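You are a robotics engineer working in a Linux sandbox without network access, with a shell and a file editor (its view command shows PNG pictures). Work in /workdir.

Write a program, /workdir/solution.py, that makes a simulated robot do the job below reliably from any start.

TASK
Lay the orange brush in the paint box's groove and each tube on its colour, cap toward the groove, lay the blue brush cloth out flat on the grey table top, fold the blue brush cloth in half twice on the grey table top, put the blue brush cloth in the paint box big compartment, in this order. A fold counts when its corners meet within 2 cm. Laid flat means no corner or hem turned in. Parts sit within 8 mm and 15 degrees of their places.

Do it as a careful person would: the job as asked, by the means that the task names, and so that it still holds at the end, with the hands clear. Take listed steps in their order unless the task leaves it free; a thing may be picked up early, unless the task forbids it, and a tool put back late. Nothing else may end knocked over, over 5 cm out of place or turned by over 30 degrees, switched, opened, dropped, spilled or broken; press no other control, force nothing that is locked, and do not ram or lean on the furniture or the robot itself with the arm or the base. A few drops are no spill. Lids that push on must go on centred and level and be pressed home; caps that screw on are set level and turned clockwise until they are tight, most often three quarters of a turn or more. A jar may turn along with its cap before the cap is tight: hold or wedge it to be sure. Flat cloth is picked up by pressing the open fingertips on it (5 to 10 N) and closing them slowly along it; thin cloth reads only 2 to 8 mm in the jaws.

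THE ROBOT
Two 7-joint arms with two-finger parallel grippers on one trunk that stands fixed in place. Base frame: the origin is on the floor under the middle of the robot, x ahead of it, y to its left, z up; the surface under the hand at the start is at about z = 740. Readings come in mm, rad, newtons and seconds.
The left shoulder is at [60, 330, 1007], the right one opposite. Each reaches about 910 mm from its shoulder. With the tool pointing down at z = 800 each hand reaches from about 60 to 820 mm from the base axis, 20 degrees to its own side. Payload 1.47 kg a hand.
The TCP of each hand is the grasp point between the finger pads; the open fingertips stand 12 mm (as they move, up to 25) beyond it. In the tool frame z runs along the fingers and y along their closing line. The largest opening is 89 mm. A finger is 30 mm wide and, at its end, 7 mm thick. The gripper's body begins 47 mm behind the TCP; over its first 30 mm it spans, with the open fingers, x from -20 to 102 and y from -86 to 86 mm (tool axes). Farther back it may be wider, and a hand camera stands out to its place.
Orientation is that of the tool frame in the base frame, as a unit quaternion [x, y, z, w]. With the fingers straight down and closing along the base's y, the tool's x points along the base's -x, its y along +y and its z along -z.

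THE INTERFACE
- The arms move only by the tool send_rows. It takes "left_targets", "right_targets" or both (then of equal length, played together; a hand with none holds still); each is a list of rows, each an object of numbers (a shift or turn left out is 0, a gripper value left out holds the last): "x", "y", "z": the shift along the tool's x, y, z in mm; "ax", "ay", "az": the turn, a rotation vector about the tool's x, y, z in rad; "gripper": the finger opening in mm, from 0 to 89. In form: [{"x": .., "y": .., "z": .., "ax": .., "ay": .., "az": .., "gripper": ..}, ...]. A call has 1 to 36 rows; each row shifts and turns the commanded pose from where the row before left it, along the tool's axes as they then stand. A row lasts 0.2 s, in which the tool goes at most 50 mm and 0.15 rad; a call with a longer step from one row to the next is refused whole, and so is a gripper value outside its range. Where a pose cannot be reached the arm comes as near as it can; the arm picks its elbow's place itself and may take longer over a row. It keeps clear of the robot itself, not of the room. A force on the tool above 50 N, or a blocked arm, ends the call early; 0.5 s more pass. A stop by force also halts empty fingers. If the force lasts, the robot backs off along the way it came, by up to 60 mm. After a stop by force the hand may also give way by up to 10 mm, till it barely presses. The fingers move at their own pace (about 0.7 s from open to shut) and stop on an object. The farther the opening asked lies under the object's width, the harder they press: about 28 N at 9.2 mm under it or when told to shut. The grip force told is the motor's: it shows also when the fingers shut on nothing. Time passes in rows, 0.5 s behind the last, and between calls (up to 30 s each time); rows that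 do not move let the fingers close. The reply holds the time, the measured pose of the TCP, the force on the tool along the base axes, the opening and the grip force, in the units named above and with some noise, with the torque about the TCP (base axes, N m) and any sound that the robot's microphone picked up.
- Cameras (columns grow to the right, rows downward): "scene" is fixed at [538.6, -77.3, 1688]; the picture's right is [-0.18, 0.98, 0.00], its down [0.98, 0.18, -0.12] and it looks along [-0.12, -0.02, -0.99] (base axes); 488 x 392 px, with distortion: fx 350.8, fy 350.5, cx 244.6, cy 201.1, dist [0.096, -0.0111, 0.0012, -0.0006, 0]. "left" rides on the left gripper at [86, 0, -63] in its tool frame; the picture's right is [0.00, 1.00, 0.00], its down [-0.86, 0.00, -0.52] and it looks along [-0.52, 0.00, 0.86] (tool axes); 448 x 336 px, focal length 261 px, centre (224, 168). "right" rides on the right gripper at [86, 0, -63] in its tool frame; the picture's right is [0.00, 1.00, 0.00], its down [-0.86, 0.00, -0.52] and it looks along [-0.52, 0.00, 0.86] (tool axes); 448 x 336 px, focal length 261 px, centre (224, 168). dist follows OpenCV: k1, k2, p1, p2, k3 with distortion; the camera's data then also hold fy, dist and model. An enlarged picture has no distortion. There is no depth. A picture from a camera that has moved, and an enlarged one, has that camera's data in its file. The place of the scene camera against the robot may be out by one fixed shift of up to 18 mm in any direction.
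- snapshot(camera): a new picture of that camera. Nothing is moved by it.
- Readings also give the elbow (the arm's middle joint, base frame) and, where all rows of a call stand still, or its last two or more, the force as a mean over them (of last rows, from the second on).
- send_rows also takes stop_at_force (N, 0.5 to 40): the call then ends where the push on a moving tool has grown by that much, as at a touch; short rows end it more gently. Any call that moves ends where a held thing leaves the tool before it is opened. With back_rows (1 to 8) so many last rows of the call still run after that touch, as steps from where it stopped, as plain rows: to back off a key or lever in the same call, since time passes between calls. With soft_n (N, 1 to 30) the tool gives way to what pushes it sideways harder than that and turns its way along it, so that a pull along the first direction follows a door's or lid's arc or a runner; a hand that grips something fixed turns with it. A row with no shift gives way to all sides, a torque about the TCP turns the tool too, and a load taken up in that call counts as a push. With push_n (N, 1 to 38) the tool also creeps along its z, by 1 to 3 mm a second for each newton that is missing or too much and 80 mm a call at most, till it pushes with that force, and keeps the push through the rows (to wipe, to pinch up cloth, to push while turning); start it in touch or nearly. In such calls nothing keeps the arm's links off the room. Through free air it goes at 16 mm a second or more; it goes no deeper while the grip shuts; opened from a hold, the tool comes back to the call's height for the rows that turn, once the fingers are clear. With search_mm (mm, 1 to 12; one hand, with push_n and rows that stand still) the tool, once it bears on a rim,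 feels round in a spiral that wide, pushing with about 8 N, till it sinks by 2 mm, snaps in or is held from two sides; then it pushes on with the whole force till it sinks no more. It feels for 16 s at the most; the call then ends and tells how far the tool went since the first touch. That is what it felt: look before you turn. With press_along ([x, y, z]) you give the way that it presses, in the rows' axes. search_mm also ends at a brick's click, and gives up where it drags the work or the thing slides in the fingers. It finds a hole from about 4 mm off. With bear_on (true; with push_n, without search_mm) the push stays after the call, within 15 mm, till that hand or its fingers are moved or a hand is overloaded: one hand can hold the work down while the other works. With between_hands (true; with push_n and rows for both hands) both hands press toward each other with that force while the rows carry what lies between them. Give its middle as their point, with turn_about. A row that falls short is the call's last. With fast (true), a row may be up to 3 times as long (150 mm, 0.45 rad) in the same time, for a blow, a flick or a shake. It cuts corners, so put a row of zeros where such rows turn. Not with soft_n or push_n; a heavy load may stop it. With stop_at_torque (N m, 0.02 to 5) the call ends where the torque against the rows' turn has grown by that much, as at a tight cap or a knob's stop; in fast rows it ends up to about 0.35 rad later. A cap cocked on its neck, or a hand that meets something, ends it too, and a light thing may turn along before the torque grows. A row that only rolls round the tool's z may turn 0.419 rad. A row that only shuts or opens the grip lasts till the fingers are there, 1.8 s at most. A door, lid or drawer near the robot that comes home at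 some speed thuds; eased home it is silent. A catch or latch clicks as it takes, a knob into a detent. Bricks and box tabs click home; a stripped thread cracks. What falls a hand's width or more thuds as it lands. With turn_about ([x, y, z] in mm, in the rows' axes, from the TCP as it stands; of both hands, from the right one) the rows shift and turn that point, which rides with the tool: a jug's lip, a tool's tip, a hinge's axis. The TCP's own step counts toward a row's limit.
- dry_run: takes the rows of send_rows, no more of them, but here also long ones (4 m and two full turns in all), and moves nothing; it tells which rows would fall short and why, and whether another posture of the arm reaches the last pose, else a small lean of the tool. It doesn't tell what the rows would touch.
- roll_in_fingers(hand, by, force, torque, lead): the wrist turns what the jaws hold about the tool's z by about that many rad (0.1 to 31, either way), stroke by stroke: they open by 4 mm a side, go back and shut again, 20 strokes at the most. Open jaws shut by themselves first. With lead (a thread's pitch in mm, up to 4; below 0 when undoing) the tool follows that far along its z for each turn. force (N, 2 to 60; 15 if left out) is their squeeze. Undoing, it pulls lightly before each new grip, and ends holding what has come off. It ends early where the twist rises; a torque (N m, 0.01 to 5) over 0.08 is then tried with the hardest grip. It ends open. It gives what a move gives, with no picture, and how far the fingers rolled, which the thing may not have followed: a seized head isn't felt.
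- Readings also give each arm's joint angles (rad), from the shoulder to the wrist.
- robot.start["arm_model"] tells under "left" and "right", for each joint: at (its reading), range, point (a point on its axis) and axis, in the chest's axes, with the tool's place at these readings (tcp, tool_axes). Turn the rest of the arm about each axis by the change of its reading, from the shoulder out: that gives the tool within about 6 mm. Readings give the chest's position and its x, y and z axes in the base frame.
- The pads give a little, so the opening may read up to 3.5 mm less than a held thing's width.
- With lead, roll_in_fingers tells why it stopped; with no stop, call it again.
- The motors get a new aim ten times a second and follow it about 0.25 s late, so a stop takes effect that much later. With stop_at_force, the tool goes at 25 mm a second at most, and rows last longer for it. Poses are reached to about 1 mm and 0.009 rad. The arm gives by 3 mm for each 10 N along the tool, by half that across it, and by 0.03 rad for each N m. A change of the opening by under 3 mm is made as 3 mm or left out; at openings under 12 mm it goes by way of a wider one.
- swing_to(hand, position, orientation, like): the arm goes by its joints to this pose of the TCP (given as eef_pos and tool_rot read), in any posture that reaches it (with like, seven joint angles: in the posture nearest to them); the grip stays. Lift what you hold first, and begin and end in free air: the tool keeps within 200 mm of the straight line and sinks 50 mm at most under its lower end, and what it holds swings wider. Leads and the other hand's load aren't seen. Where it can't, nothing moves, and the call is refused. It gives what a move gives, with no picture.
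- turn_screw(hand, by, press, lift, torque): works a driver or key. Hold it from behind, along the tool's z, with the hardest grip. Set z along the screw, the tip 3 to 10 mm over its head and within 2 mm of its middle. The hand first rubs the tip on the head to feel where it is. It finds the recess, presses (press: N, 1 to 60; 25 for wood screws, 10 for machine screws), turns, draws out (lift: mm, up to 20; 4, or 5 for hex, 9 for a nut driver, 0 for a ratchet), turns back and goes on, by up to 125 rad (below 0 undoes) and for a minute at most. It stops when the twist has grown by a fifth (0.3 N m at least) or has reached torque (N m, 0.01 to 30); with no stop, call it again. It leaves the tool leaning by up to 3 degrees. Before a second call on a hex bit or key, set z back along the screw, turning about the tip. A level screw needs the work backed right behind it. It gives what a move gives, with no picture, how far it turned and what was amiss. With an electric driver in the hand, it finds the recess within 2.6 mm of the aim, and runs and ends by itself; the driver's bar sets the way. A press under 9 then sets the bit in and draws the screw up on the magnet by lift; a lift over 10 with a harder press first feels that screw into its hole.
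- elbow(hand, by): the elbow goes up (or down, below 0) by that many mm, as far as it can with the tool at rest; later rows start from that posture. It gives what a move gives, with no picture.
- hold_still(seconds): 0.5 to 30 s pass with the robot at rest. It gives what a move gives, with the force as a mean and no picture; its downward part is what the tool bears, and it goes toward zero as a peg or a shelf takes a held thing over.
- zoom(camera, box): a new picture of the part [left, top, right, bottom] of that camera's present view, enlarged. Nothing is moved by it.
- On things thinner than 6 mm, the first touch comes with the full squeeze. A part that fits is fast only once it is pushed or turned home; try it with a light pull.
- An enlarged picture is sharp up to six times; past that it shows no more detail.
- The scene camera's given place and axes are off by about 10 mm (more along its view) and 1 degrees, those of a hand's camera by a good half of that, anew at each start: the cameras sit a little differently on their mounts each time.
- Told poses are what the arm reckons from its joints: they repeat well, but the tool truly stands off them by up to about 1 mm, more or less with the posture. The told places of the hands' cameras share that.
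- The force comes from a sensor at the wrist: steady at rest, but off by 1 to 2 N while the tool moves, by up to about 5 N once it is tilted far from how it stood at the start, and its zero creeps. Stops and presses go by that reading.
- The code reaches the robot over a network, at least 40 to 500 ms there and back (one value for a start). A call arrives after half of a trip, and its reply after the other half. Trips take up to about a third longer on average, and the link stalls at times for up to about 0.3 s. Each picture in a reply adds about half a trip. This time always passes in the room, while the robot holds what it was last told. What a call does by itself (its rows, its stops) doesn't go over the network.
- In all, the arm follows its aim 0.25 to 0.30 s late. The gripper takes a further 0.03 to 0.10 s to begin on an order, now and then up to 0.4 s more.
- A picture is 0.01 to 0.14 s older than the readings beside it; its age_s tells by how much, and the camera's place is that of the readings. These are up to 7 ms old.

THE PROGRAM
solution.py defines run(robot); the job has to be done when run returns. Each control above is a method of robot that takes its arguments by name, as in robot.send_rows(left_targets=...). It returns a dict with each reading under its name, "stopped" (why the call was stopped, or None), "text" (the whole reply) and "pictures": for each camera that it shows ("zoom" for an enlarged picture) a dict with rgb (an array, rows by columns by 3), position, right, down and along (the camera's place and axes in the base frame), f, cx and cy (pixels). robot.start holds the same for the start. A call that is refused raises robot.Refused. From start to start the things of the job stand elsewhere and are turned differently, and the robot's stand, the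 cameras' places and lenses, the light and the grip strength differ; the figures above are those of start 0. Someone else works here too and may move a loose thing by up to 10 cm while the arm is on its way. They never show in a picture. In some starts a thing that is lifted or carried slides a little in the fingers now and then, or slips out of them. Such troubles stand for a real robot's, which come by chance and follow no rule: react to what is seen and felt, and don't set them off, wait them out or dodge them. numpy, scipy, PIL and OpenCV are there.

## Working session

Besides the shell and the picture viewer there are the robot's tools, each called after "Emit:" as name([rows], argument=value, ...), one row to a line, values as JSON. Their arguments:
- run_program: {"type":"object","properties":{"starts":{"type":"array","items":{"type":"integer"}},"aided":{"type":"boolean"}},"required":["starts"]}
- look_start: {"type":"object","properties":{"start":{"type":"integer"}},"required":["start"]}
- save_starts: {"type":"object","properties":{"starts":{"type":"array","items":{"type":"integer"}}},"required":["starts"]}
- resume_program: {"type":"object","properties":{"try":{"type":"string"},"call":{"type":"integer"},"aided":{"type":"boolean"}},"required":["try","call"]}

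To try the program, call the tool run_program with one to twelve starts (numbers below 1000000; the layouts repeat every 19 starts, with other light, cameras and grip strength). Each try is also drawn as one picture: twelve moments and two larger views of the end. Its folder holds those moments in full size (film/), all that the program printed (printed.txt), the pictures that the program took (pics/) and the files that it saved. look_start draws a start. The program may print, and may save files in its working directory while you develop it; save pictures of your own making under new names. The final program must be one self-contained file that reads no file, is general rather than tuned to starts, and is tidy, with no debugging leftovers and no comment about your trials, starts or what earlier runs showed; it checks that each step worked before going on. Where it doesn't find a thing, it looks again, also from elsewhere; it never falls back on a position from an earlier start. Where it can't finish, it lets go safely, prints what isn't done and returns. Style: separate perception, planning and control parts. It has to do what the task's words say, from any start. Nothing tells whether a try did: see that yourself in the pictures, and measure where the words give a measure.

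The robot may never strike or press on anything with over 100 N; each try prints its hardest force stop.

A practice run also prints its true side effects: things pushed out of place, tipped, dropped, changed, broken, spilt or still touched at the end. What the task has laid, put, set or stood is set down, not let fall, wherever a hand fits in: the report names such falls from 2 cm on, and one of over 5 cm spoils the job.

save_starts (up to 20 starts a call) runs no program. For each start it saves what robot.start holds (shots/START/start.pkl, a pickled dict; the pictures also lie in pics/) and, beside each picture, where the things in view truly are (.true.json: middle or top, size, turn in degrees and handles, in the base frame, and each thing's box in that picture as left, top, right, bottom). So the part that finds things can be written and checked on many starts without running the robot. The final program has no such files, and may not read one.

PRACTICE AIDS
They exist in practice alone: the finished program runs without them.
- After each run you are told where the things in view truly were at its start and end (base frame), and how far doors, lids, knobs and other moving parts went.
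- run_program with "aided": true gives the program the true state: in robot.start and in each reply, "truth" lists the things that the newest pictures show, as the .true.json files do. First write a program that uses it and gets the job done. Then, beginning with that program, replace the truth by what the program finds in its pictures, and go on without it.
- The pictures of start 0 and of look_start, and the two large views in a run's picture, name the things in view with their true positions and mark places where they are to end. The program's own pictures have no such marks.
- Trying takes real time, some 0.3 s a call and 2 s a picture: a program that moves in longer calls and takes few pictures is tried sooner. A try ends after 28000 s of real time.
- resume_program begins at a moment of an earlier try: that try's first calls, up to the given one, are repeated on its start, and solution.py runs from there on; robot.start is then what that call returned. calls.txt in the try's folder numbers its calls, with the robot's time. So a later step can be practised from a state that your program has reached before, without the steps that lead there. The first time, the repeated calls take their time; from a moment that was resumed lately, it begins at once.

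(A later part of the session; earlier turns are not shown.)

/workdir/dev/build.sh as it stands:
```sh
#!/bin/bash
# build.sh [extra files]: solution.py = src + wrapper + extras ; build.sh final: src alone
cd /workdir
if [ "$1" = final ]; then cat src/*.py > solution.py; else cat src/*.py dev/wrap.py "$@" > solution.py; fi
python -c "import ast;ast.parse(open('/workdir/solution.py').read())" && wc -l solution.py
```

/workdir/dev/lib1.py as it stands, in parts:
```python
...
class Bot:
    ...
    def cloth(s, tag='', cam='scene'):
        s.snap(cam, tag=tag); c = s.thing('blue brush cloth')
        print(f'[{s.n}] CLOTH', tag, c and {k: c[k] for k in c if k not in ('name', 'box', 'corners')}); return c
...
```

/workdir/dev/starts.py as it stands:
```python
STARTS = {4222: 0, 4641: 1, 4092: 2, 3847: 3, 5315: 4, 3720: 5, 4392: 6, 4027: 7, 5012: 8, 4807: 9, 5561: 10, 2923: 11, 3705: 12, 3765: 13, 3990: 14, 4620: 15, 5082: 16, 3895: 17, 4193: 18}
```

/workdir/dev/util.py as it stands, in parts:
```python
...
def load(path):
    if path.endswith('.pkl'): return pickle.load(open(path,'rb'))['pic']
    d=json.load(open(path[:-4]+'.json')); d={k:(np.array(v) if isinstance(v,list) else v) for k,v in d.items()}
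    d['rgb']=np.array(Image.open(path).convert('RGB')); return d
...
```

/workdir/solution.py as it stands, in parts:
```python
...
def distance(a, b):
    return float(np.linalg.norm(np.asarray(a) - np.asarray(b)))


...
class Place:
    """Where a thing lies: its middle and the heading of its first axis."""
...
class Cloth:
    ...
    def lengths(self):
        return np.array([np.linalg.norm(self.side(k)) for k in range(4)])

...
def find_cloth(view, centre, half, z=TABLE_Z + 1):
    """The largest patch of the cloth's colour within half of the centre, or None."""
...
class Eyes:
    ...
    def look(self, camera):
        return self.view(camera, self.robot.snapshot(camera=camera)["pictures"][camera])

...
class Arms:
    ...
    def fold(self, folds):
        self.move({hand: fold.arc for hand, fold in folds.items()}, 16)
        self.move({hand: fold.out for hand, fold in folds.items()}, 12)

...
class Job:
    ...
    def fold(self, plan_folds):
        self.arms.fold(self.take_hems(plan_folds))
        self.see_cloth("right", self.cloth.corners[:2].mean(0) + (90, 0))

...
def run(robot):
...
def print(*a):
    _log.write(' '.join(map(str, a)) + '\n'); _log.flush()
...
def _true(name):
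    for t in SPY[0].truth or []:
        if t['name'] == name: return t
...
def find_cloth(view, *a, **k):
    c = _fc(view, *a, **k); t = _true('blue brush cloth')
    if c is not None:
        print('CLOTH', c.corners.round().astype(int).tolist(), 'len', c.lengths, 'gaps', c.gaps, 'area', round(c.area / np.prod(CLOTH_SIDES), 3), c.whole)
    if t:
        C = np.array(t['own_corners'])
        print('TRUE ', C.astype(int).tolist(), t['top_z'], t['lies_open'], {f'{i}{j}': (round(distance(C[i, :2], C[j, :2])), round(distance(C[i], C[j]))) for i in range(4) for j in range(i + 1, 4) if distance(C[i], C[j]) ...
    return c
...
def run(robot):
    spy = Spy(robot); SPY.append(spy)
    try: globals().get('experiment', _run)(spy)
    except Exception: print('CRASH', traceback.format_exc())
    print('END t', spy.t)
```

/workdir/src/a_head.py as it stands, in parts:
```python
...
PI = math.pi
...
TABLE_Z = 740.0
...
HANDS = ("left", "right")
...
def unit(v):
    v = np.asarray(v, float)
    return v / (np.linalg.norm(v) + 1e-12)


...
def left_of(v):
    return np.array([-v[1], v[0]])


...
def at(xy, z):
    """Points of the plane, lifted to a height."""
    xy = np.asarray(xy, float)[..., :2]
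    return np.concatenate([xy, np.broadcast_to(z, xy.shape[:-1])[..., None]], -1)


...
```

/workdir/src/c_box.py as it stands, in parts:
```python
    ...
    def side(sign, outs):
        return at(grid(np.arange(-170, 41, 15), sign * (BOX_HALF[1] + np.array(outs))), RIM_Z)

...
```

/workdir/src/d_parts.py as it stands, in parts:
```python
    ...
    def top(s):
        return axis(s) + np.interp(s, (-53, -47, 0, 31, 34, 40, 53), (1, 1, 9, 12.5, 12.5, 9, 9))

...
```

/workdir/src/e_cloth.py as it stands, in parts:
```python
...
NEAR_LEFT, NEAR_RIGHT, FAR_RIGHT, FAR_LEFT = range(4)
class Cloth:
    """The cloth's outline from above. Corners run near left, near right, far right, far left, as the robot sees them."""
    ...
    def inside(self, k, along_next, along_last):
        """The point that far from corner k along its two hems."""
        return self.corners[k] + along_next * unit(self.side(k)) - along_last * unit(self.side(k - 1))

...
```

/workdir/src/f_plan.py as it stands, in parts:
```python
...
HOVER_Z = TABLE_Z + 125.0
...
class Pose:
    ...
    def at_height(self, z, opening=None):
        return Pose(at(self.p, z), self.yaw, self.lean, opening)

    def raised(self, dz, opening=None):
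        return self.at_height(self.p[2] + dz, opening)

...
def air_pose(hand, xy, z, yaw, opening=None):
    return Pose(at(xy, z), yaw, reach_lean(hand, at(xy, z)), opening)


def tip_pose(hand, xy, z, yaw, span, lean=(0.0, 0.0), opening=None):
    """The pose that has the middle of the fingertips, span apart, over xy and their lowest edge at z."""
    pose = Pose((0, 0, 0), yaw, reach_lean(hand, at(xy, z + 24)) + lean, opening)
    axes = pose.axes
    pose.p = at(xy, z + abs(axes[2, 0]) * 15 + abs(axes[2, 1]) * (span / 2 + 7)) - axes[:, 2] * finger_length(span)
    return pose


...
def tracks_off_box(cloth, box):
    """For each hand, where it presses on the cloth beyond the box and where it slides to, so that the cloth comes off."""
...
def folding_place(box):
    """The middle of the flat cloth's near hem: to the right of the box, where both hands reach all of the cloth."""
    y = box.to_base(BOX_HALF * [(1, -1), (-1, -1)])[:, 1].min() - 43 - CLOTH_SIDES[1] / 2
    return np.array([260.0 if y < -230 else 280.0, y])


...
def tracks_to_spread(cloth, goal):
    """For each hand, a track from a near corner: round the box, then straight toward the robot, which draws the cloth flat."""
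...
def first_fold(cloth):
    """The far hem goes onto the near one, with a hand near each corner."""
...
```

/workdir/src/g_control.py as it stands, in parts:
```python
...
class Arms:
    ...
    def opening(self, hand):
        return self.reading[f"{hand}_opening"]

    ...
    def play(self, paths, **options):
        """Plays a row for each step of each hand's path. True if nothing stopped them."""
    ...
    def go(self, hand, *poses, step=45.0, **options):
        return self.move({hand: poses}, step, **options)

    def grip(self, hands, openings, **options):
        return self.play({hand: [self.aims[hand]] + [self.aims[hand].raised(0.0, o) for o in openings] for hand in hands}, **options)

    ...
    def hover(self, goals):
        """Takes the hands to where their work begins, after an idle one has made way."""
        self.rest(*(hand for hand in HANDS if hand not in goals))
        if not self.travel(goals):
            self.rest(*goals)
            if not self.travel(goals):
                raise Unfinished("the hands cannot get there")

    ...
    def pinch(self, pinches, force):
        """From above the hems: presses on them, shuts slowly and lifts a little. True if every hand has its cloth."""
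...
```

View /workdir/v/a.png

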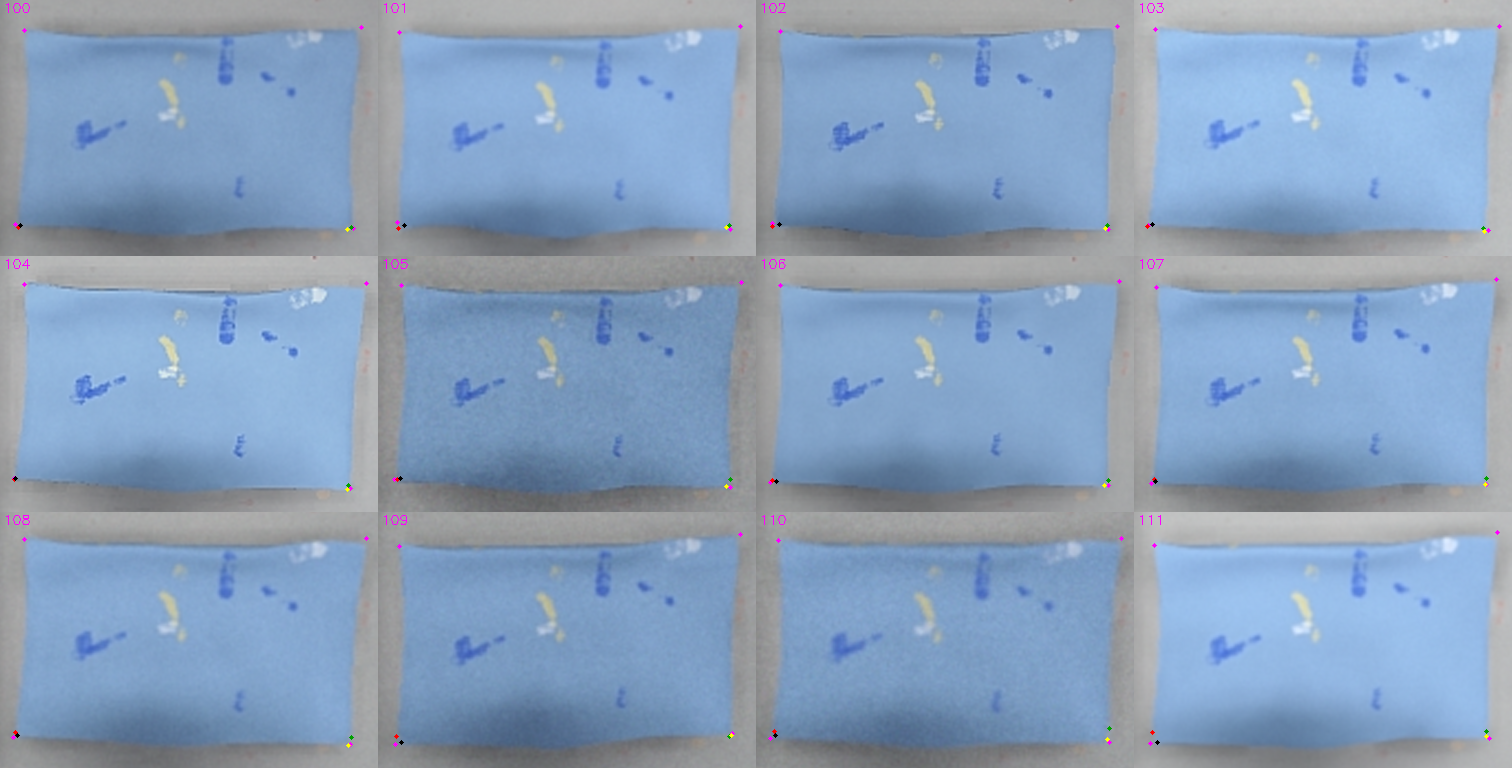

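```bash
cd /workdir && cat > dev/mk.py <<'E'
# mk.py rundir  (variant code on stdin): builds solution.py that resumes with that run's calibration
import sys,glob,pickle,re,subprocess,numpy as np
d=sys.argv[1]; D=pickle.load(open(sorted(glob.glob(f'runs/{d}/p*.pkl'))[-1],'rb'))
lay=[l for l in open(f'runs/{d}/log.txt') if l.startswith('LAYOUT')][-1]
m=re.match(r'LAYOUT \[ *([\d.]+) +([\d.]+) *\] (\S+)',lay)
code=f'''
def setup(robot):
    job = Job(robot); job.box = Place(({m[1]}, {m[2]}), math.radians({m[3]})); job.slots = dict(black=0, blue=1, green=2, red=3, yellow=4, white=5)
    job.eyes.mounts.update({{k: np.array(v) for k, v in { {k:v.tolist() for k,v in D['mounts'].items()} }.items()}})
    job.eyes.balances.update({{k: np.array(v) for k, v in { {k:v.tolist() for k,v in D['balances'].items()} }.items()}})
    return job
'''
open('dev/xcur.py','w').write(code+open('dev/xr.py').read()+sys.stdin.read())
subprocess.run(['dev/build.sh','dev/xcur.py'],stdout=subprocess.DEVNULL)
E
cat > dev/xr.py <<'E'
def report(job, tag):
    C = np.array(_true('blue brush cloth')['own_corners']); f = lambda a, b: ','.join(str(int(x)) for x in (C[a] - C[b]).round())
    print('RES', tag, f'NL {f(0,1)} FL {f(3,1)} FR {f(2,1)} max {max(distance(a, b) for a in C for b in C):.0f} at', C[1, :2], 'len', job.cloth.lengths.round())
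def fold2(job, **kw):
    global SECOND_FOLD
    SECOND_FOLD = SECOND_FOLD._replace(**kw)
    job.cloth = find_cloth(job.eyes.look('right'), job.eyes.look('right').position[:2], 400)
    job.fold(second_fold); report(job, f'fold2 {kw}')
E
grep -n "PIC" runs/020_start109/log.txt | tail -12; grep "PIC" runs/020_start105/log.txt | tail -8; python dev/mk.py 020_start109 <<'E'
def experiment(robot):
    job = setup(robot); fold2(job, inset=112)
E
```

```text
145:[125] PIC left see_cloth-lay_flat
149:[127] PIC left reach_cloth-slide_cloth-lay_flat
150:[128] PIC right reach_cloth-slide_cloth-lay_flat
158:[136] PIC right see_cloth-lay_flat
162:[138] PIC left reach_cloth-take_hems-fold
163:[139] PIC right reach_cloth-take_hems-fold
175:[149] PIC right see_cloth-fold-fold_twice
179:[151] PIC right reach_cloth-take_hems-fold
190:[161] PIC right see_cloth-fold-fold_twice
195:[164] PIC left reach_cloth-take_hems-put_in_box
207:[175] PIC left see_cloth-put_in_box
211:[177] PIC left see_box-see_layout-put_in_box
[139] PIC left reach_cloth-take_hems-fold
[140] PIC right reach_cloth-take_hems-fold
[151] PIC right see_cloth-fold-fold_twice
[153] PIC right reach_cloth-take_hems-fold
[162] PIC right see_cloth-fold-fold_twice
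[165] PIC left reach_cloth-take_hems-put_in_box
[176] PIC left see_cloth-put_in_box
[178] PIC left see_box-see_layout-put_in_box
```

Emit:
resume_program(try="020_start109", call=149, aided=true)

```text
start 109: the program ran to its end; ended at 400 s after 35 calls; force stops 0; side effects: none; picture: runs/021_start109/film.png
truly, at the start (base frame, mm): white small tube middle [548.0, 246.0, 754.0], turned -90.0 degrees; yellow small tube middle [444.0, 114.0, 754.0], turned 90.0 degrees; red small tube middle [548.0, 114.0, 754.0], turned 90.0 degrees; green small tube middle [444.0, 246.0, 754.0], turned -90.0 degrees; blue small tube middle [496.0, 114.0, 754.0], turned 90.0 degrees; black small tube middle [496.0, 246.0, 754.0], turned -90.0 degrees; blue brush cloth middle [734.0, 163.0, 746.0], its own corners [[571.0, 338.0, 769.0], [539.0, 44.0, 770.0], [892.0, -7.0, 741.0], [925.0, 294.0, 741.0]], 100% lying open; grey table top top [572.0, -270.0, 740.0], turned 90.0 degrees; paint box big compartment top [512.0, 180.0, 746.0], turned -90.0 degrees; canvas key middle [441.0, 419.0, 759.0], turned -180.0 degrees; canvas key middle [389.0, 419.0, 759.0], turned -180.0 degrees; canvas key middle [493.0, 419.0, 759.0], turned -180.0 degrees; canvas key middle [337.0, 419.0, 759.0], turned -180.0 degrees; paint box middle [438.0, 180.0, 753.0], turned -90.0 degrees; key rest middle [415.0, 455.0, 748.0], turned -90.0 degrees; canvas key middle [441.0, 499.0, 759.0], turned 180.0 degrees
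truly, at the end (base frame, mm): white small tube middle [324.0, 286.0, 754.0], turned -2.0 degrees; yellow small tube middle [323.0, 243.0, 754.0], turned -1.0 degrees; red small tube middle [323.0, 198.0, 754.0], turned -4.0 degrees; green small tube middle [325.0, 158.0, 754.0], turned 0.0 degrees; blue small tube middle [325.0, 119.0, 754.0], turned 5.0 degrees; black small tube middle [326.0, 75.0, 754.0], turned 4.0 degrees; orange brush middle [395.0, 177.0, 752.0], turned -90.0 degrees; blue brush cloth middle [369.0, -230.0, 746.0], its own corners [[301.0, -204.0, 750.0], [287.0, -299.0, 741.0], [287.0, -300.0, 743.0], [271.0, -303.0, 741.0]], 28% lying open; grey table top top [572.0, -270.0, 740.0], turned 90.0 degrees; paint box big compartment top [512.0, 180.0, 746.0], turned -90.0 degrees; canvas key middle [337.0, 499.0, 759.0], turned 180.0 degrees; canvas key middle [389.0, 499.0, 759.0], turned 180.0 degrees; canvas key middle [441.0, 499.0, 759.0], turned 180.0 degrees; canvas key middle [337.0, 419.0, 759.0], turned -180.0 degrees; canvas key middle [389.0, 419.0, 759.0], turned -180.0 degrees; key rest middle [415.0, 455.0, 748.0], turned -90.0 degrees
```

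```bash
cd /workdir; cat > dev/l.sh <<'E'
#!/bin/bash
d=$(ls -dt /workdir/runs/* | head -1); echo ${d##*/}; grep -E "${1:-RES|PINCH|CRASH|Error|STOP|SHORT|NOTE}" $d/log.txt | sed -E "s/'//g; s/, /,/g; s/ +/ /g" | cut -c1-${2:-170}
E
chmod +x dev/l.sh; dev/l.sh
```

```text
021_start109
PINCH right 2 3.2
PINCH right 2 2.9
PINCH right 2 11.2
RES fold2 {inset: 112} NL 14,95,9 FL -16,-4,0 FR 0,-1,2 max 104 at [ 287. -299.] len [159. 196. 149. 177.]
```

```bash
cd /workdir && cat dev/lib3.py | cut -c1-220; cat dev/e14.py | cut -c1-220 | head -30; grep -hE "pinch|press|PINCH" runs/021_start109/log.txt | sed -E "s/, /,/g; s/ +/ /g" | cut -c1-120 | head -20
```

```text
def tipP(h, xy, ztip, psi, w, extra=np.zeros(2), g=None):
    """pose whose lowest fingertip edge is at ztip and whose tips' middle is over xy"""
    P = rp(h, xy, ztip + 24, psi, g, 644); P.tilt = P.tilt + extra; R = P.R; L = tipz(w)
    P.p = at(xy, ztip + abs(R[2, 1]) * (w / 2 + 7) + abs(R[2, 0]) * 15) - R[:, 2] * L
    return P
def pinch4(b, h, e, v, bite, w, near, still=0.0, drop=0.0, f=7, top=8, n=8, wmin=24, gend=0):
    c0 = e[:2] + v * (bite - w / 2); psi = yaw_for(h, c0, ang(v) - PI / 2, PI, near=near)
    def P(g, z=0):
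        ge = max(g, 6); return tipP(h, c0 + v * (w - ge) / 2 * still, 740 + max(0, top - drop) + z, psi, w, v * math.asin(drop / (max(g, wmin) + 7)), g)
    b.go(h, P(w, 3).but(z=860, g=w)); b.go(h, P(w, 3), 25)
    b.grip([h], [w] * 5, push_n=f); L = b.last
    print('NOTE touch z', round(L[h + '_eef_pos'][2] - P(w).p[2], 1), 'F', L[h + '_wrist_force'], 'lever', round(float(1000 * np.dot(np.cross([0, 0, 1], at(v, 0)), L[h + '_ft_torque']) / -L[h + '_wrist_force'][2]), 1))
    ps = [P(g) for g in [w] + list(np.linspace(w, gend, n + 1)[1:]) + [gend, gend]]
    for p in ps: p.p[2] = ps[0].p[2]
    r = b.call('send_rows', **{h + '_targets': b.rows(P(w), ps)}, push_n=f)
    if r['stopped']: print('   STOP', r['stopped'][:110])
    b.cmd[h] = b.pose(h); b.say(h); b.lift([h], 15)
    print('NOTE openings', b.last[h + '_opening'])
    return b.last[h + '_opening'] > 0.5
def fold4(b, h, goal, v, short, height, zend, lean, over=0, step=16):
    S = b.cmd[h].p[:2].copy(); psi = b.cmd[h].psi
    def way(E, ths):
        out = []
        for th in ths:
            u = (1 - math.cos(math.radians(th))) / 2
            out.append(tipP(h, S + (E - v * short - S) * u + v * over * (1 if th == 155 else 0), zend - 24.3 + height * math.sin(math.radians(th)), psi, 6, -v * lean * u))
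        return out
    b.go(h, way(goal(b.cloth('held')), (25, 50, 70, 90)), step); b.snap('left', tag='side')
    b.go(h, way(goal(b.cloth('top')), (110, 130)), step); b.snap(h, tag='mid'); b.snap('left', tag='side')
    b.go(h, way(goal(b.cloth('mid')), (155, 180)), step); b.snap(h, tag='end'); b.snap('left', tag='side')
    c = b.cmd[h]; tip = c.p + c.R[:, 2] * 24.3; z = zend - 24.3
    b.go(h, [tipP(h, tip[:2] + v * d, z + dz, psi, g, -v * lean * k, g) for d, dz, g, k in ((3, 0, 14, 1), (12, 1, 30, 0.8), (22, 2, 45, 0.6), (40, 4, 45, 0.4), (57, 28, 45, 0.2), (40, 90, 45, 0))], 12)
def to_fold1(b, y0):
    slide_off(b); c = lay_flat2(b, y0)
    C = own(c); iNL, iNR, iFL, iFR = [int(np.argmin(np.linalg.norm(C - p[:2], axis=1))) for p in near_corners(c)]
    u = unit(C[iNR] - C[iNL]); v = unit(C[iFL] + C[iFR] - C[iNL] - C[iNR]); bite = 40
    def goal(c):
        C = own(c); u2 = unit(C[iFR] - C[iFL]); half = np.linalg.norm((b.pos('left') - b.pos('right'))[:2]) / 2; m = (C[iFL] + C[iFR]) / 2
        return {'left': m - u2 * half, 'right': m + u2 * half}
    pinch3(b, {'left': C[iNL] + 18 * u, 'right': C[iNR] - 18 * u}, v, bite, bite + 9, {'left': 1.5 * PI, 'right': -0.5 * PI}, 0)
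    fold3(b, BOTH, goal, v, bite - 3, 110, 771, 1.0)
    c = b.cloth('fold1'); rel(c)
    return c, [iNL, iFL], [iNR, iFR]
#      off, H, still, lean, bite, f, drop | carry bite, w, still, drop, f
VAR = {0: (98, 90, 0, 0, 44, 7, 0, 35, 50, 0, 0, 7), 1: (98, 90, 0, 0, 44, 7, 0, 45, 60, 0, 0, 7), 2: (98, 110, 0, 0.6, 44, 7, 0, 55, 70, 0, 1.5, 7), 3: (98, 100, 0, 0.3, 44, 7, 0, 35, 50, 1, 1.5, 7),
       4: (98, 90, 0, 0, 44, 5, 0, 45, 60, 1, 1.5, 5), 6: (98, 100, 0, 0.3, 44, 5, 0, 35, 50, 0, 2.5, 5), 7: (98, 110, 0, 0.6, 44, 5, 1.5, 45, 60, 0, 2.5, 5), 9: (98, 90, 0, 0, 44, 5, 1.5, 55, 70, 1, 2.5, 5),
       10: (98, 90, 0, 0, 44, 3.5, 0, 45, 60, 0, 0, 3.5), 11: (98, 100, 0, 0.3, 44, 3.5, 2, 45, 60, 0, 3, 3.5), 12: (98, 100, 1, 0.3, 44, 7, 0, 45, 60, 1, 0, 7), 18: (98, 100, 0, 0.3, 50, 6, 0.7, 45, 60, -1, 2, 6)}
def run(robot):
    b = Bot(robot); st = STARTS[int(b.pos('left')[0] * 10)]
    off, H, still, lean, bite, f, drop, cb, cw, cs, cd, cf = VAR[st]; print('NOTE', VAR[st])
    y0 = b.thing('paint box big compartment')['top'][1]
    slide_off(b); c = lay_flat2(b, y0, 330, 280 if y0 < 100 else 300)
    C = own(c); iNL, iNR, iFL, iFR = [int(np.argmin(np.linalg.norm(C - p[:2], axis=1))) for p in near_corners(c)]
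    u = unit(C[iFR] - C[iFL]); v = -unit(C[iFL] + C[iFR] - C[iNL] - C[iNR])
    def goal(c):
        C = own(c); u2 = unit(C[iNR] - C[iNL]); half = np.linalg.norm((b.pos('left') - b.pos('right'))[:2]) / 2; m = (C[iNL] + C[iNR]) / 2
        return {'left': m - u2 * half, 'right': m + u2 * half}
    pinch3(b, {'left': C[iFL] + 18 * u, 'right': C[iFR] - 18 * u}, v, 40, 49, {'left': 1.5 * PI, 'right': -0.5 * PI}, 0)
    fold3(b, BOTH, goal, v, 37, 110, 771, 1.0)
    c = b.cloth('fold1'); rel(c); iL, iR = [iNL, iFL], [iNR, iFR]; C = own(c)
    L, R = C[iL].mean(0), C[iR].mean(0); u = unit(R - L); v = -np.array([-u[1], u[0]])
    b.move({'left': Pose([330, 480, 1000], b.cmd['left'].psi, g=89), 'right': b.cmd['right'].but(z=900)})
    if not pinch4(b, 'right', L - v * off, u, bite, bite + 12, -PI, still, drop, f, top=4): return
    fold4(b, 'right', lambda c: own(c)[iR].mean(0) - v * off, u, bite - 2, H, 774, lean)
    park(b); szoom(b, [400, y0 - 400, 741], 150, 'fold2'); c = b.cloth('fold2'); rel(c); h = 'left' if y0 > 155 else 'right'; psi = PI * SIDE[h]
    C = own(c); e = C[iR].mean(0) - u * 153 - v * 90
    pinch4(b, h, e, u, cb, cw, psi, cs, cd, cf, top=5); S = b.cmd[h].p[:2].copy(); c = b.cloth('pinched', h)
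    E = np.array([512, y0 + 76 - 12])
    b.go(h, [Pose([(E[0] + S[0]) / 2, S[1] + 70, 790], psi - 0.3), Pose([E[0] + 10, y0 - 165, 812], psi - 0.2)], 14); b.cloth('lifted', 'scene')
    b.go(h, [Pose([E[0] + 10, E[1] - 50, 812], psi)], 14); b.cloth('dragged', h)
    b.go(h, Pose(at(E, 790), psi), 14); b.grip([h], [10, 20, 30, 40]); b.go(h, b.cmd[h].but(z=870), 20)
    c = b.cloth('in', h); rel(c); corner_views(b, {h: own(c).mean(0)}, 'c3')
    park(b); szoom(b, [512, y0, 741], 150, 'in'); b.cloth('in')
[5] t=333.1 move/pinch/take_hems r [392.0,-21.6,799.9] F=[-0.4,0.1,0.1] o=56.0 j=[-1.1 -1. 1.7]
[6] t=334.5 move/pinch/take_hems r [392.1,-21.5,768.6] F=[0.0,0.2,0.4] o=56.0 j=[-1.1 -1. 1.8]
[7] t=336.4 grip/pinch/take_hems r [392.7,-21.2,763.3] F=[-2.4,-1.4,7.9] o=57.0 j=[-1.1 -1. 1.8]
[8] t=344.0 pinch/take_hems/fold r [393.9,-43.9,767.1] F=[-0.2,2.4,6.4] o=7.0 j=[-1.1 -1. 1.8]
[9] t=345.7 move/pinch/take_hems r [393.0,-45.4,778.3] F=[0.2,0.3,0.3] o=3.2 j=[-1.1 -1. 1.8]
PINCH right 2 3.2
[10] t=347.0 move/pinch/take_hems r [391.5,-46.7,771.5] F=[0.6,0.3,1.6] o=3.2 j=[-1.1 -1. 1.8]
[11] t=349.4 move/pinch/take_hems r [389.8,-21.9,824.7] F=[0.1,0.6,0.3] o=56.3 j=[-1.1 -1. 1.6]
[16] t=357.3 move/pinch/take_hems r [425.8,-24.8,799.3] F=[0.0,0.4,0.2] o=56.0 j=[-1.2 -1. 1.8]
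[17] t=358.6 move/pinch/take_hems r [425.7,-24.1,769.3] F=[0.2,0.2,0.1] o=56.0 j=[-1.3 -1. 1.9]
[18] t=360.4 grip/pinch/take_hems r [426.8,-24.7,763.2] F=[-1.5,-0.5,8.1] o=57.0 j=[-1.3 -1. 1.9]
[19] t=368.0 pinch/take_hems/fold r [427.5,-47.0,767.0] F=[1.9,2.1,8.5] o=3.2 j=[-1.3 -1. 1.8]
[20] t=369.2 move/pinch/take_hems r [424.9,-49.0,776.6] F=[-0.5,0.6,0.6] o=2.9 j=[-1.2 -1. 1.8]
PINCH right 2 2.9
[21] t=370.4 move/pinch/take_hems r [425.7,-48.5,768.4] F=[0.0,0.4,0.8] o=2.9 j=[-1.3 -1. 1.8]
[22] t=373.0 move/pinch/take_hems r [425.4,-23.4,824.5] F=[0.0,0.3,0.1] o=56.0 j=[-1.2 -0.9 1.7]
[27] t=380.8 move/pinch/take_hems r [415.8,-38.5,798.9] F=[-0.3,0.3,0.8] o=56.0 j=[-1.2 -0.9 1.8]
[28] t=382.3 move/pinch/take_hems r [416.1,-38.5,768.3] F=[-0.2,0.3,0.7] o=56.0 j=[-1.2 -0.9 1.9]
[29] t=384.1 grip/pinch/take_hems r [417.1,-38.7,762.7] F=[-2.6,-1.6,9.5] o=57.3 j=[-1.3 -0.9 1.9]
[30] t=386.9 pinch/take_hems/fold r [417.8,-60.7,767.0] F=[-0.9,2.5,10.3] o=11.5 j=[-1.3 -0.9 1.9]
```

```bash
cd /workdir && cat > dev/xlib.py <<'E'
def T(job):
    job.eyes.look('scene'); t = _true('blue brush cloth')
    if t is None:
        for h in HANDS:
            job.eyes.look(h); t = t or _true('blue brush cloth')
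    return np.array(t['own_corners'])
def quad(C):
    c = Cloth.__new__(Cloth); C = np.array(C, float)[:, :2]; o = np.argsort(C[:, 0]); n = o[:2][np.argsort(-C[o[:2], 1])]; f = o[2:][np.argsort(C[o[2:], 1])]
    c.idx = np.r_[n, f]; c.corners = C[c.idx]; c.centre = c.corners.mean(0); c.corners = c.corners + 1.5 * np.sign(c.corners - c.centre); return c
def quick_flat(job, dx=0):
    A = job.arms; C = T(job); y0 = _true('grey table top')['top'][1] + 450; job.box = Place((438, y0), 0)
    def slide(tracks, yaws, step):
        A.hover({h: air_pose(h, tracks[h][0], HOVER_Z, yaws[h], 0) for h in HANDS}); A.slide(tracks, yaws, step)
    slide(tracks_off_box(quad(C), job.box), {"left": PI, "right": 0.4 - PI}, 12)
    slide(tracks_to_spread(quad(T(job)), folding_place(job.box) + (dx, 0)), {"left": 1.5 * PI - 0.5, "right": -0.5 * PI}, 20)
    c = quad(T(job)); job.idx = c.idx; return c
def do_fold(job, folds, force=7):
    A = job.arms; pinches = {h: f.pinch for h, f in folds.items()}
    A.hover({h: p.pose(p.opening).at_height(HOVER_Z, p.opening) for h, p in pinches.items()})
    A.pinch(pinches, force); A.fold(folds)
def half(job):
    D = T(job)[job.idx]; f = lambda a, b: ','.join(str(int(x)) for x in (D[a] - D[b]).round()); print('RES L', f(3, 0), 'R', f(2, 1))
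    L, R = D[0, :2], D[1, :2]; w = left_of(unit(R - L)) * 181; return quad([L, R, R + w, L + w])
class TPinch(Pinch):
    drop = 0.0; still = 1.0; rows = 9; wmin = 24
    def pose(self, opening, dz=0.0):
        span = self.opening + (max(opening, 6.0) - self.opening) * self.still
        xy = self.held - self.inward * (span / 2 - 3.0)
        lean = self.inward * math.asin(self.drop / (max(opening, self.wmin) + 7))
        return tip_pose(self.hand, xy, TABLE_Z + 1 + self.layers + dz, self.yaw, self.opening, lean, opening=opening)
    def closing(self):
        poses = [self.pose(opening) for opening in np.r_[np.linspace(self.opening, 0, self.rows), 0, 0]]
        return [pose.at_height(poses[0].p[2], pose.opening) for pose in poses]
def trial(job, p, force):
    A = job.arms; h = p.hand
    A.hover({h: p.pose(p.opening).at_height(HOVER_Z, p.opening)})
    A.go(h, p.pose(p.opening, 35), step=25); A.go(h, p.pose(p.opening, 4), step=12); A.grip([h], [None] * 5, push_n=force); L = A.reading
    lever = 1000 * np.cross([0, 0, 1], at(p.inward, 0)) @ L[h + '_ft_torque'] / -L[h + '_wrist_force'][2]
    A.play({h: p.closing()}, push_n=force); o0 = A.opening(h); top = A.aims[h]
    A.go(h, top.raised(35), step=8); A.grip([h], [None] * 3); o = A.opening(h); job.eyes.look(h)
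    A.go(h, top.raised(6), step=8); A.go(h, *[p.pose(g, up) for g, up in ((20, 6), (35, 6), (p.opening, 8), (p.opening, 60))], step=12)
    return f'{o0:.1f}>{o:.1f}({lever:.0f})'
E
cat > dev/x4.py <<'E'
#        bite gap drop force still
VAR = {1: (44, 12, 0, 7, 1), 2: (44, 12, 2, 7, 1), 4: (44, 12, 4, 7, 1), 5: (44, 12, 0, 13, 1), 6: (44, 12, 2, 13, 1), 7: (44, 12, 0, 4, 1),
       9: (39, 10, 2, 9, 1), 10: (52, 10, 2, 9, 1), 12: (62, 10, 2, 9, 1), 13: (62, -10, 0, 8, 1), 14: (62, -10, 0, 8, 0), 15: (44, 12, 2, 9, 0)}
def experiment(robot):
    st = STARTS[int(robot.start['left_eef_pos'][0] * 10)]; bite, gap, drop, force, still = VAR[st]
    job = Job(robot); c = quick_flat(job, 30); do_fold(job, first_fold(c)); c = half(job); out = []
    v = unit(c.side(NEAR_LEFT)); u = left_of(v)
    sites = [(c.inside(NEAR_LEFT, 0, 115), v, -PI), (c.inside(NEAR_RIGHT, 105, 0), -v, -PI), (c.inside(NEAR_LEFT, 150, 0), u, -PI / 2), (c.inside(NEAR_LEFT, 0, 40), v, -PI),
             (c.inside(NEAR_RIGHT, 30, 0), -v, -PI), (c.inside(NEAR_LEFT, 85, 0), u, -PI / 2), (c.inside(NEAR_LEFT, 215, 0), u, -PI / 2)]
    for hem, inward, yaw in sites:
        p = TPinch('right', hem, inward, bite, bite + gap, 2, yaw); p.drop, p.still = drop, still
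        out.append(trial(job, p, force))
    print('RES', VAR[st], *out); half(job)
E
dev/build.sh dev/starts.py dev/xlib.py dev/x4.py
```

```text
1569 solution.py
```

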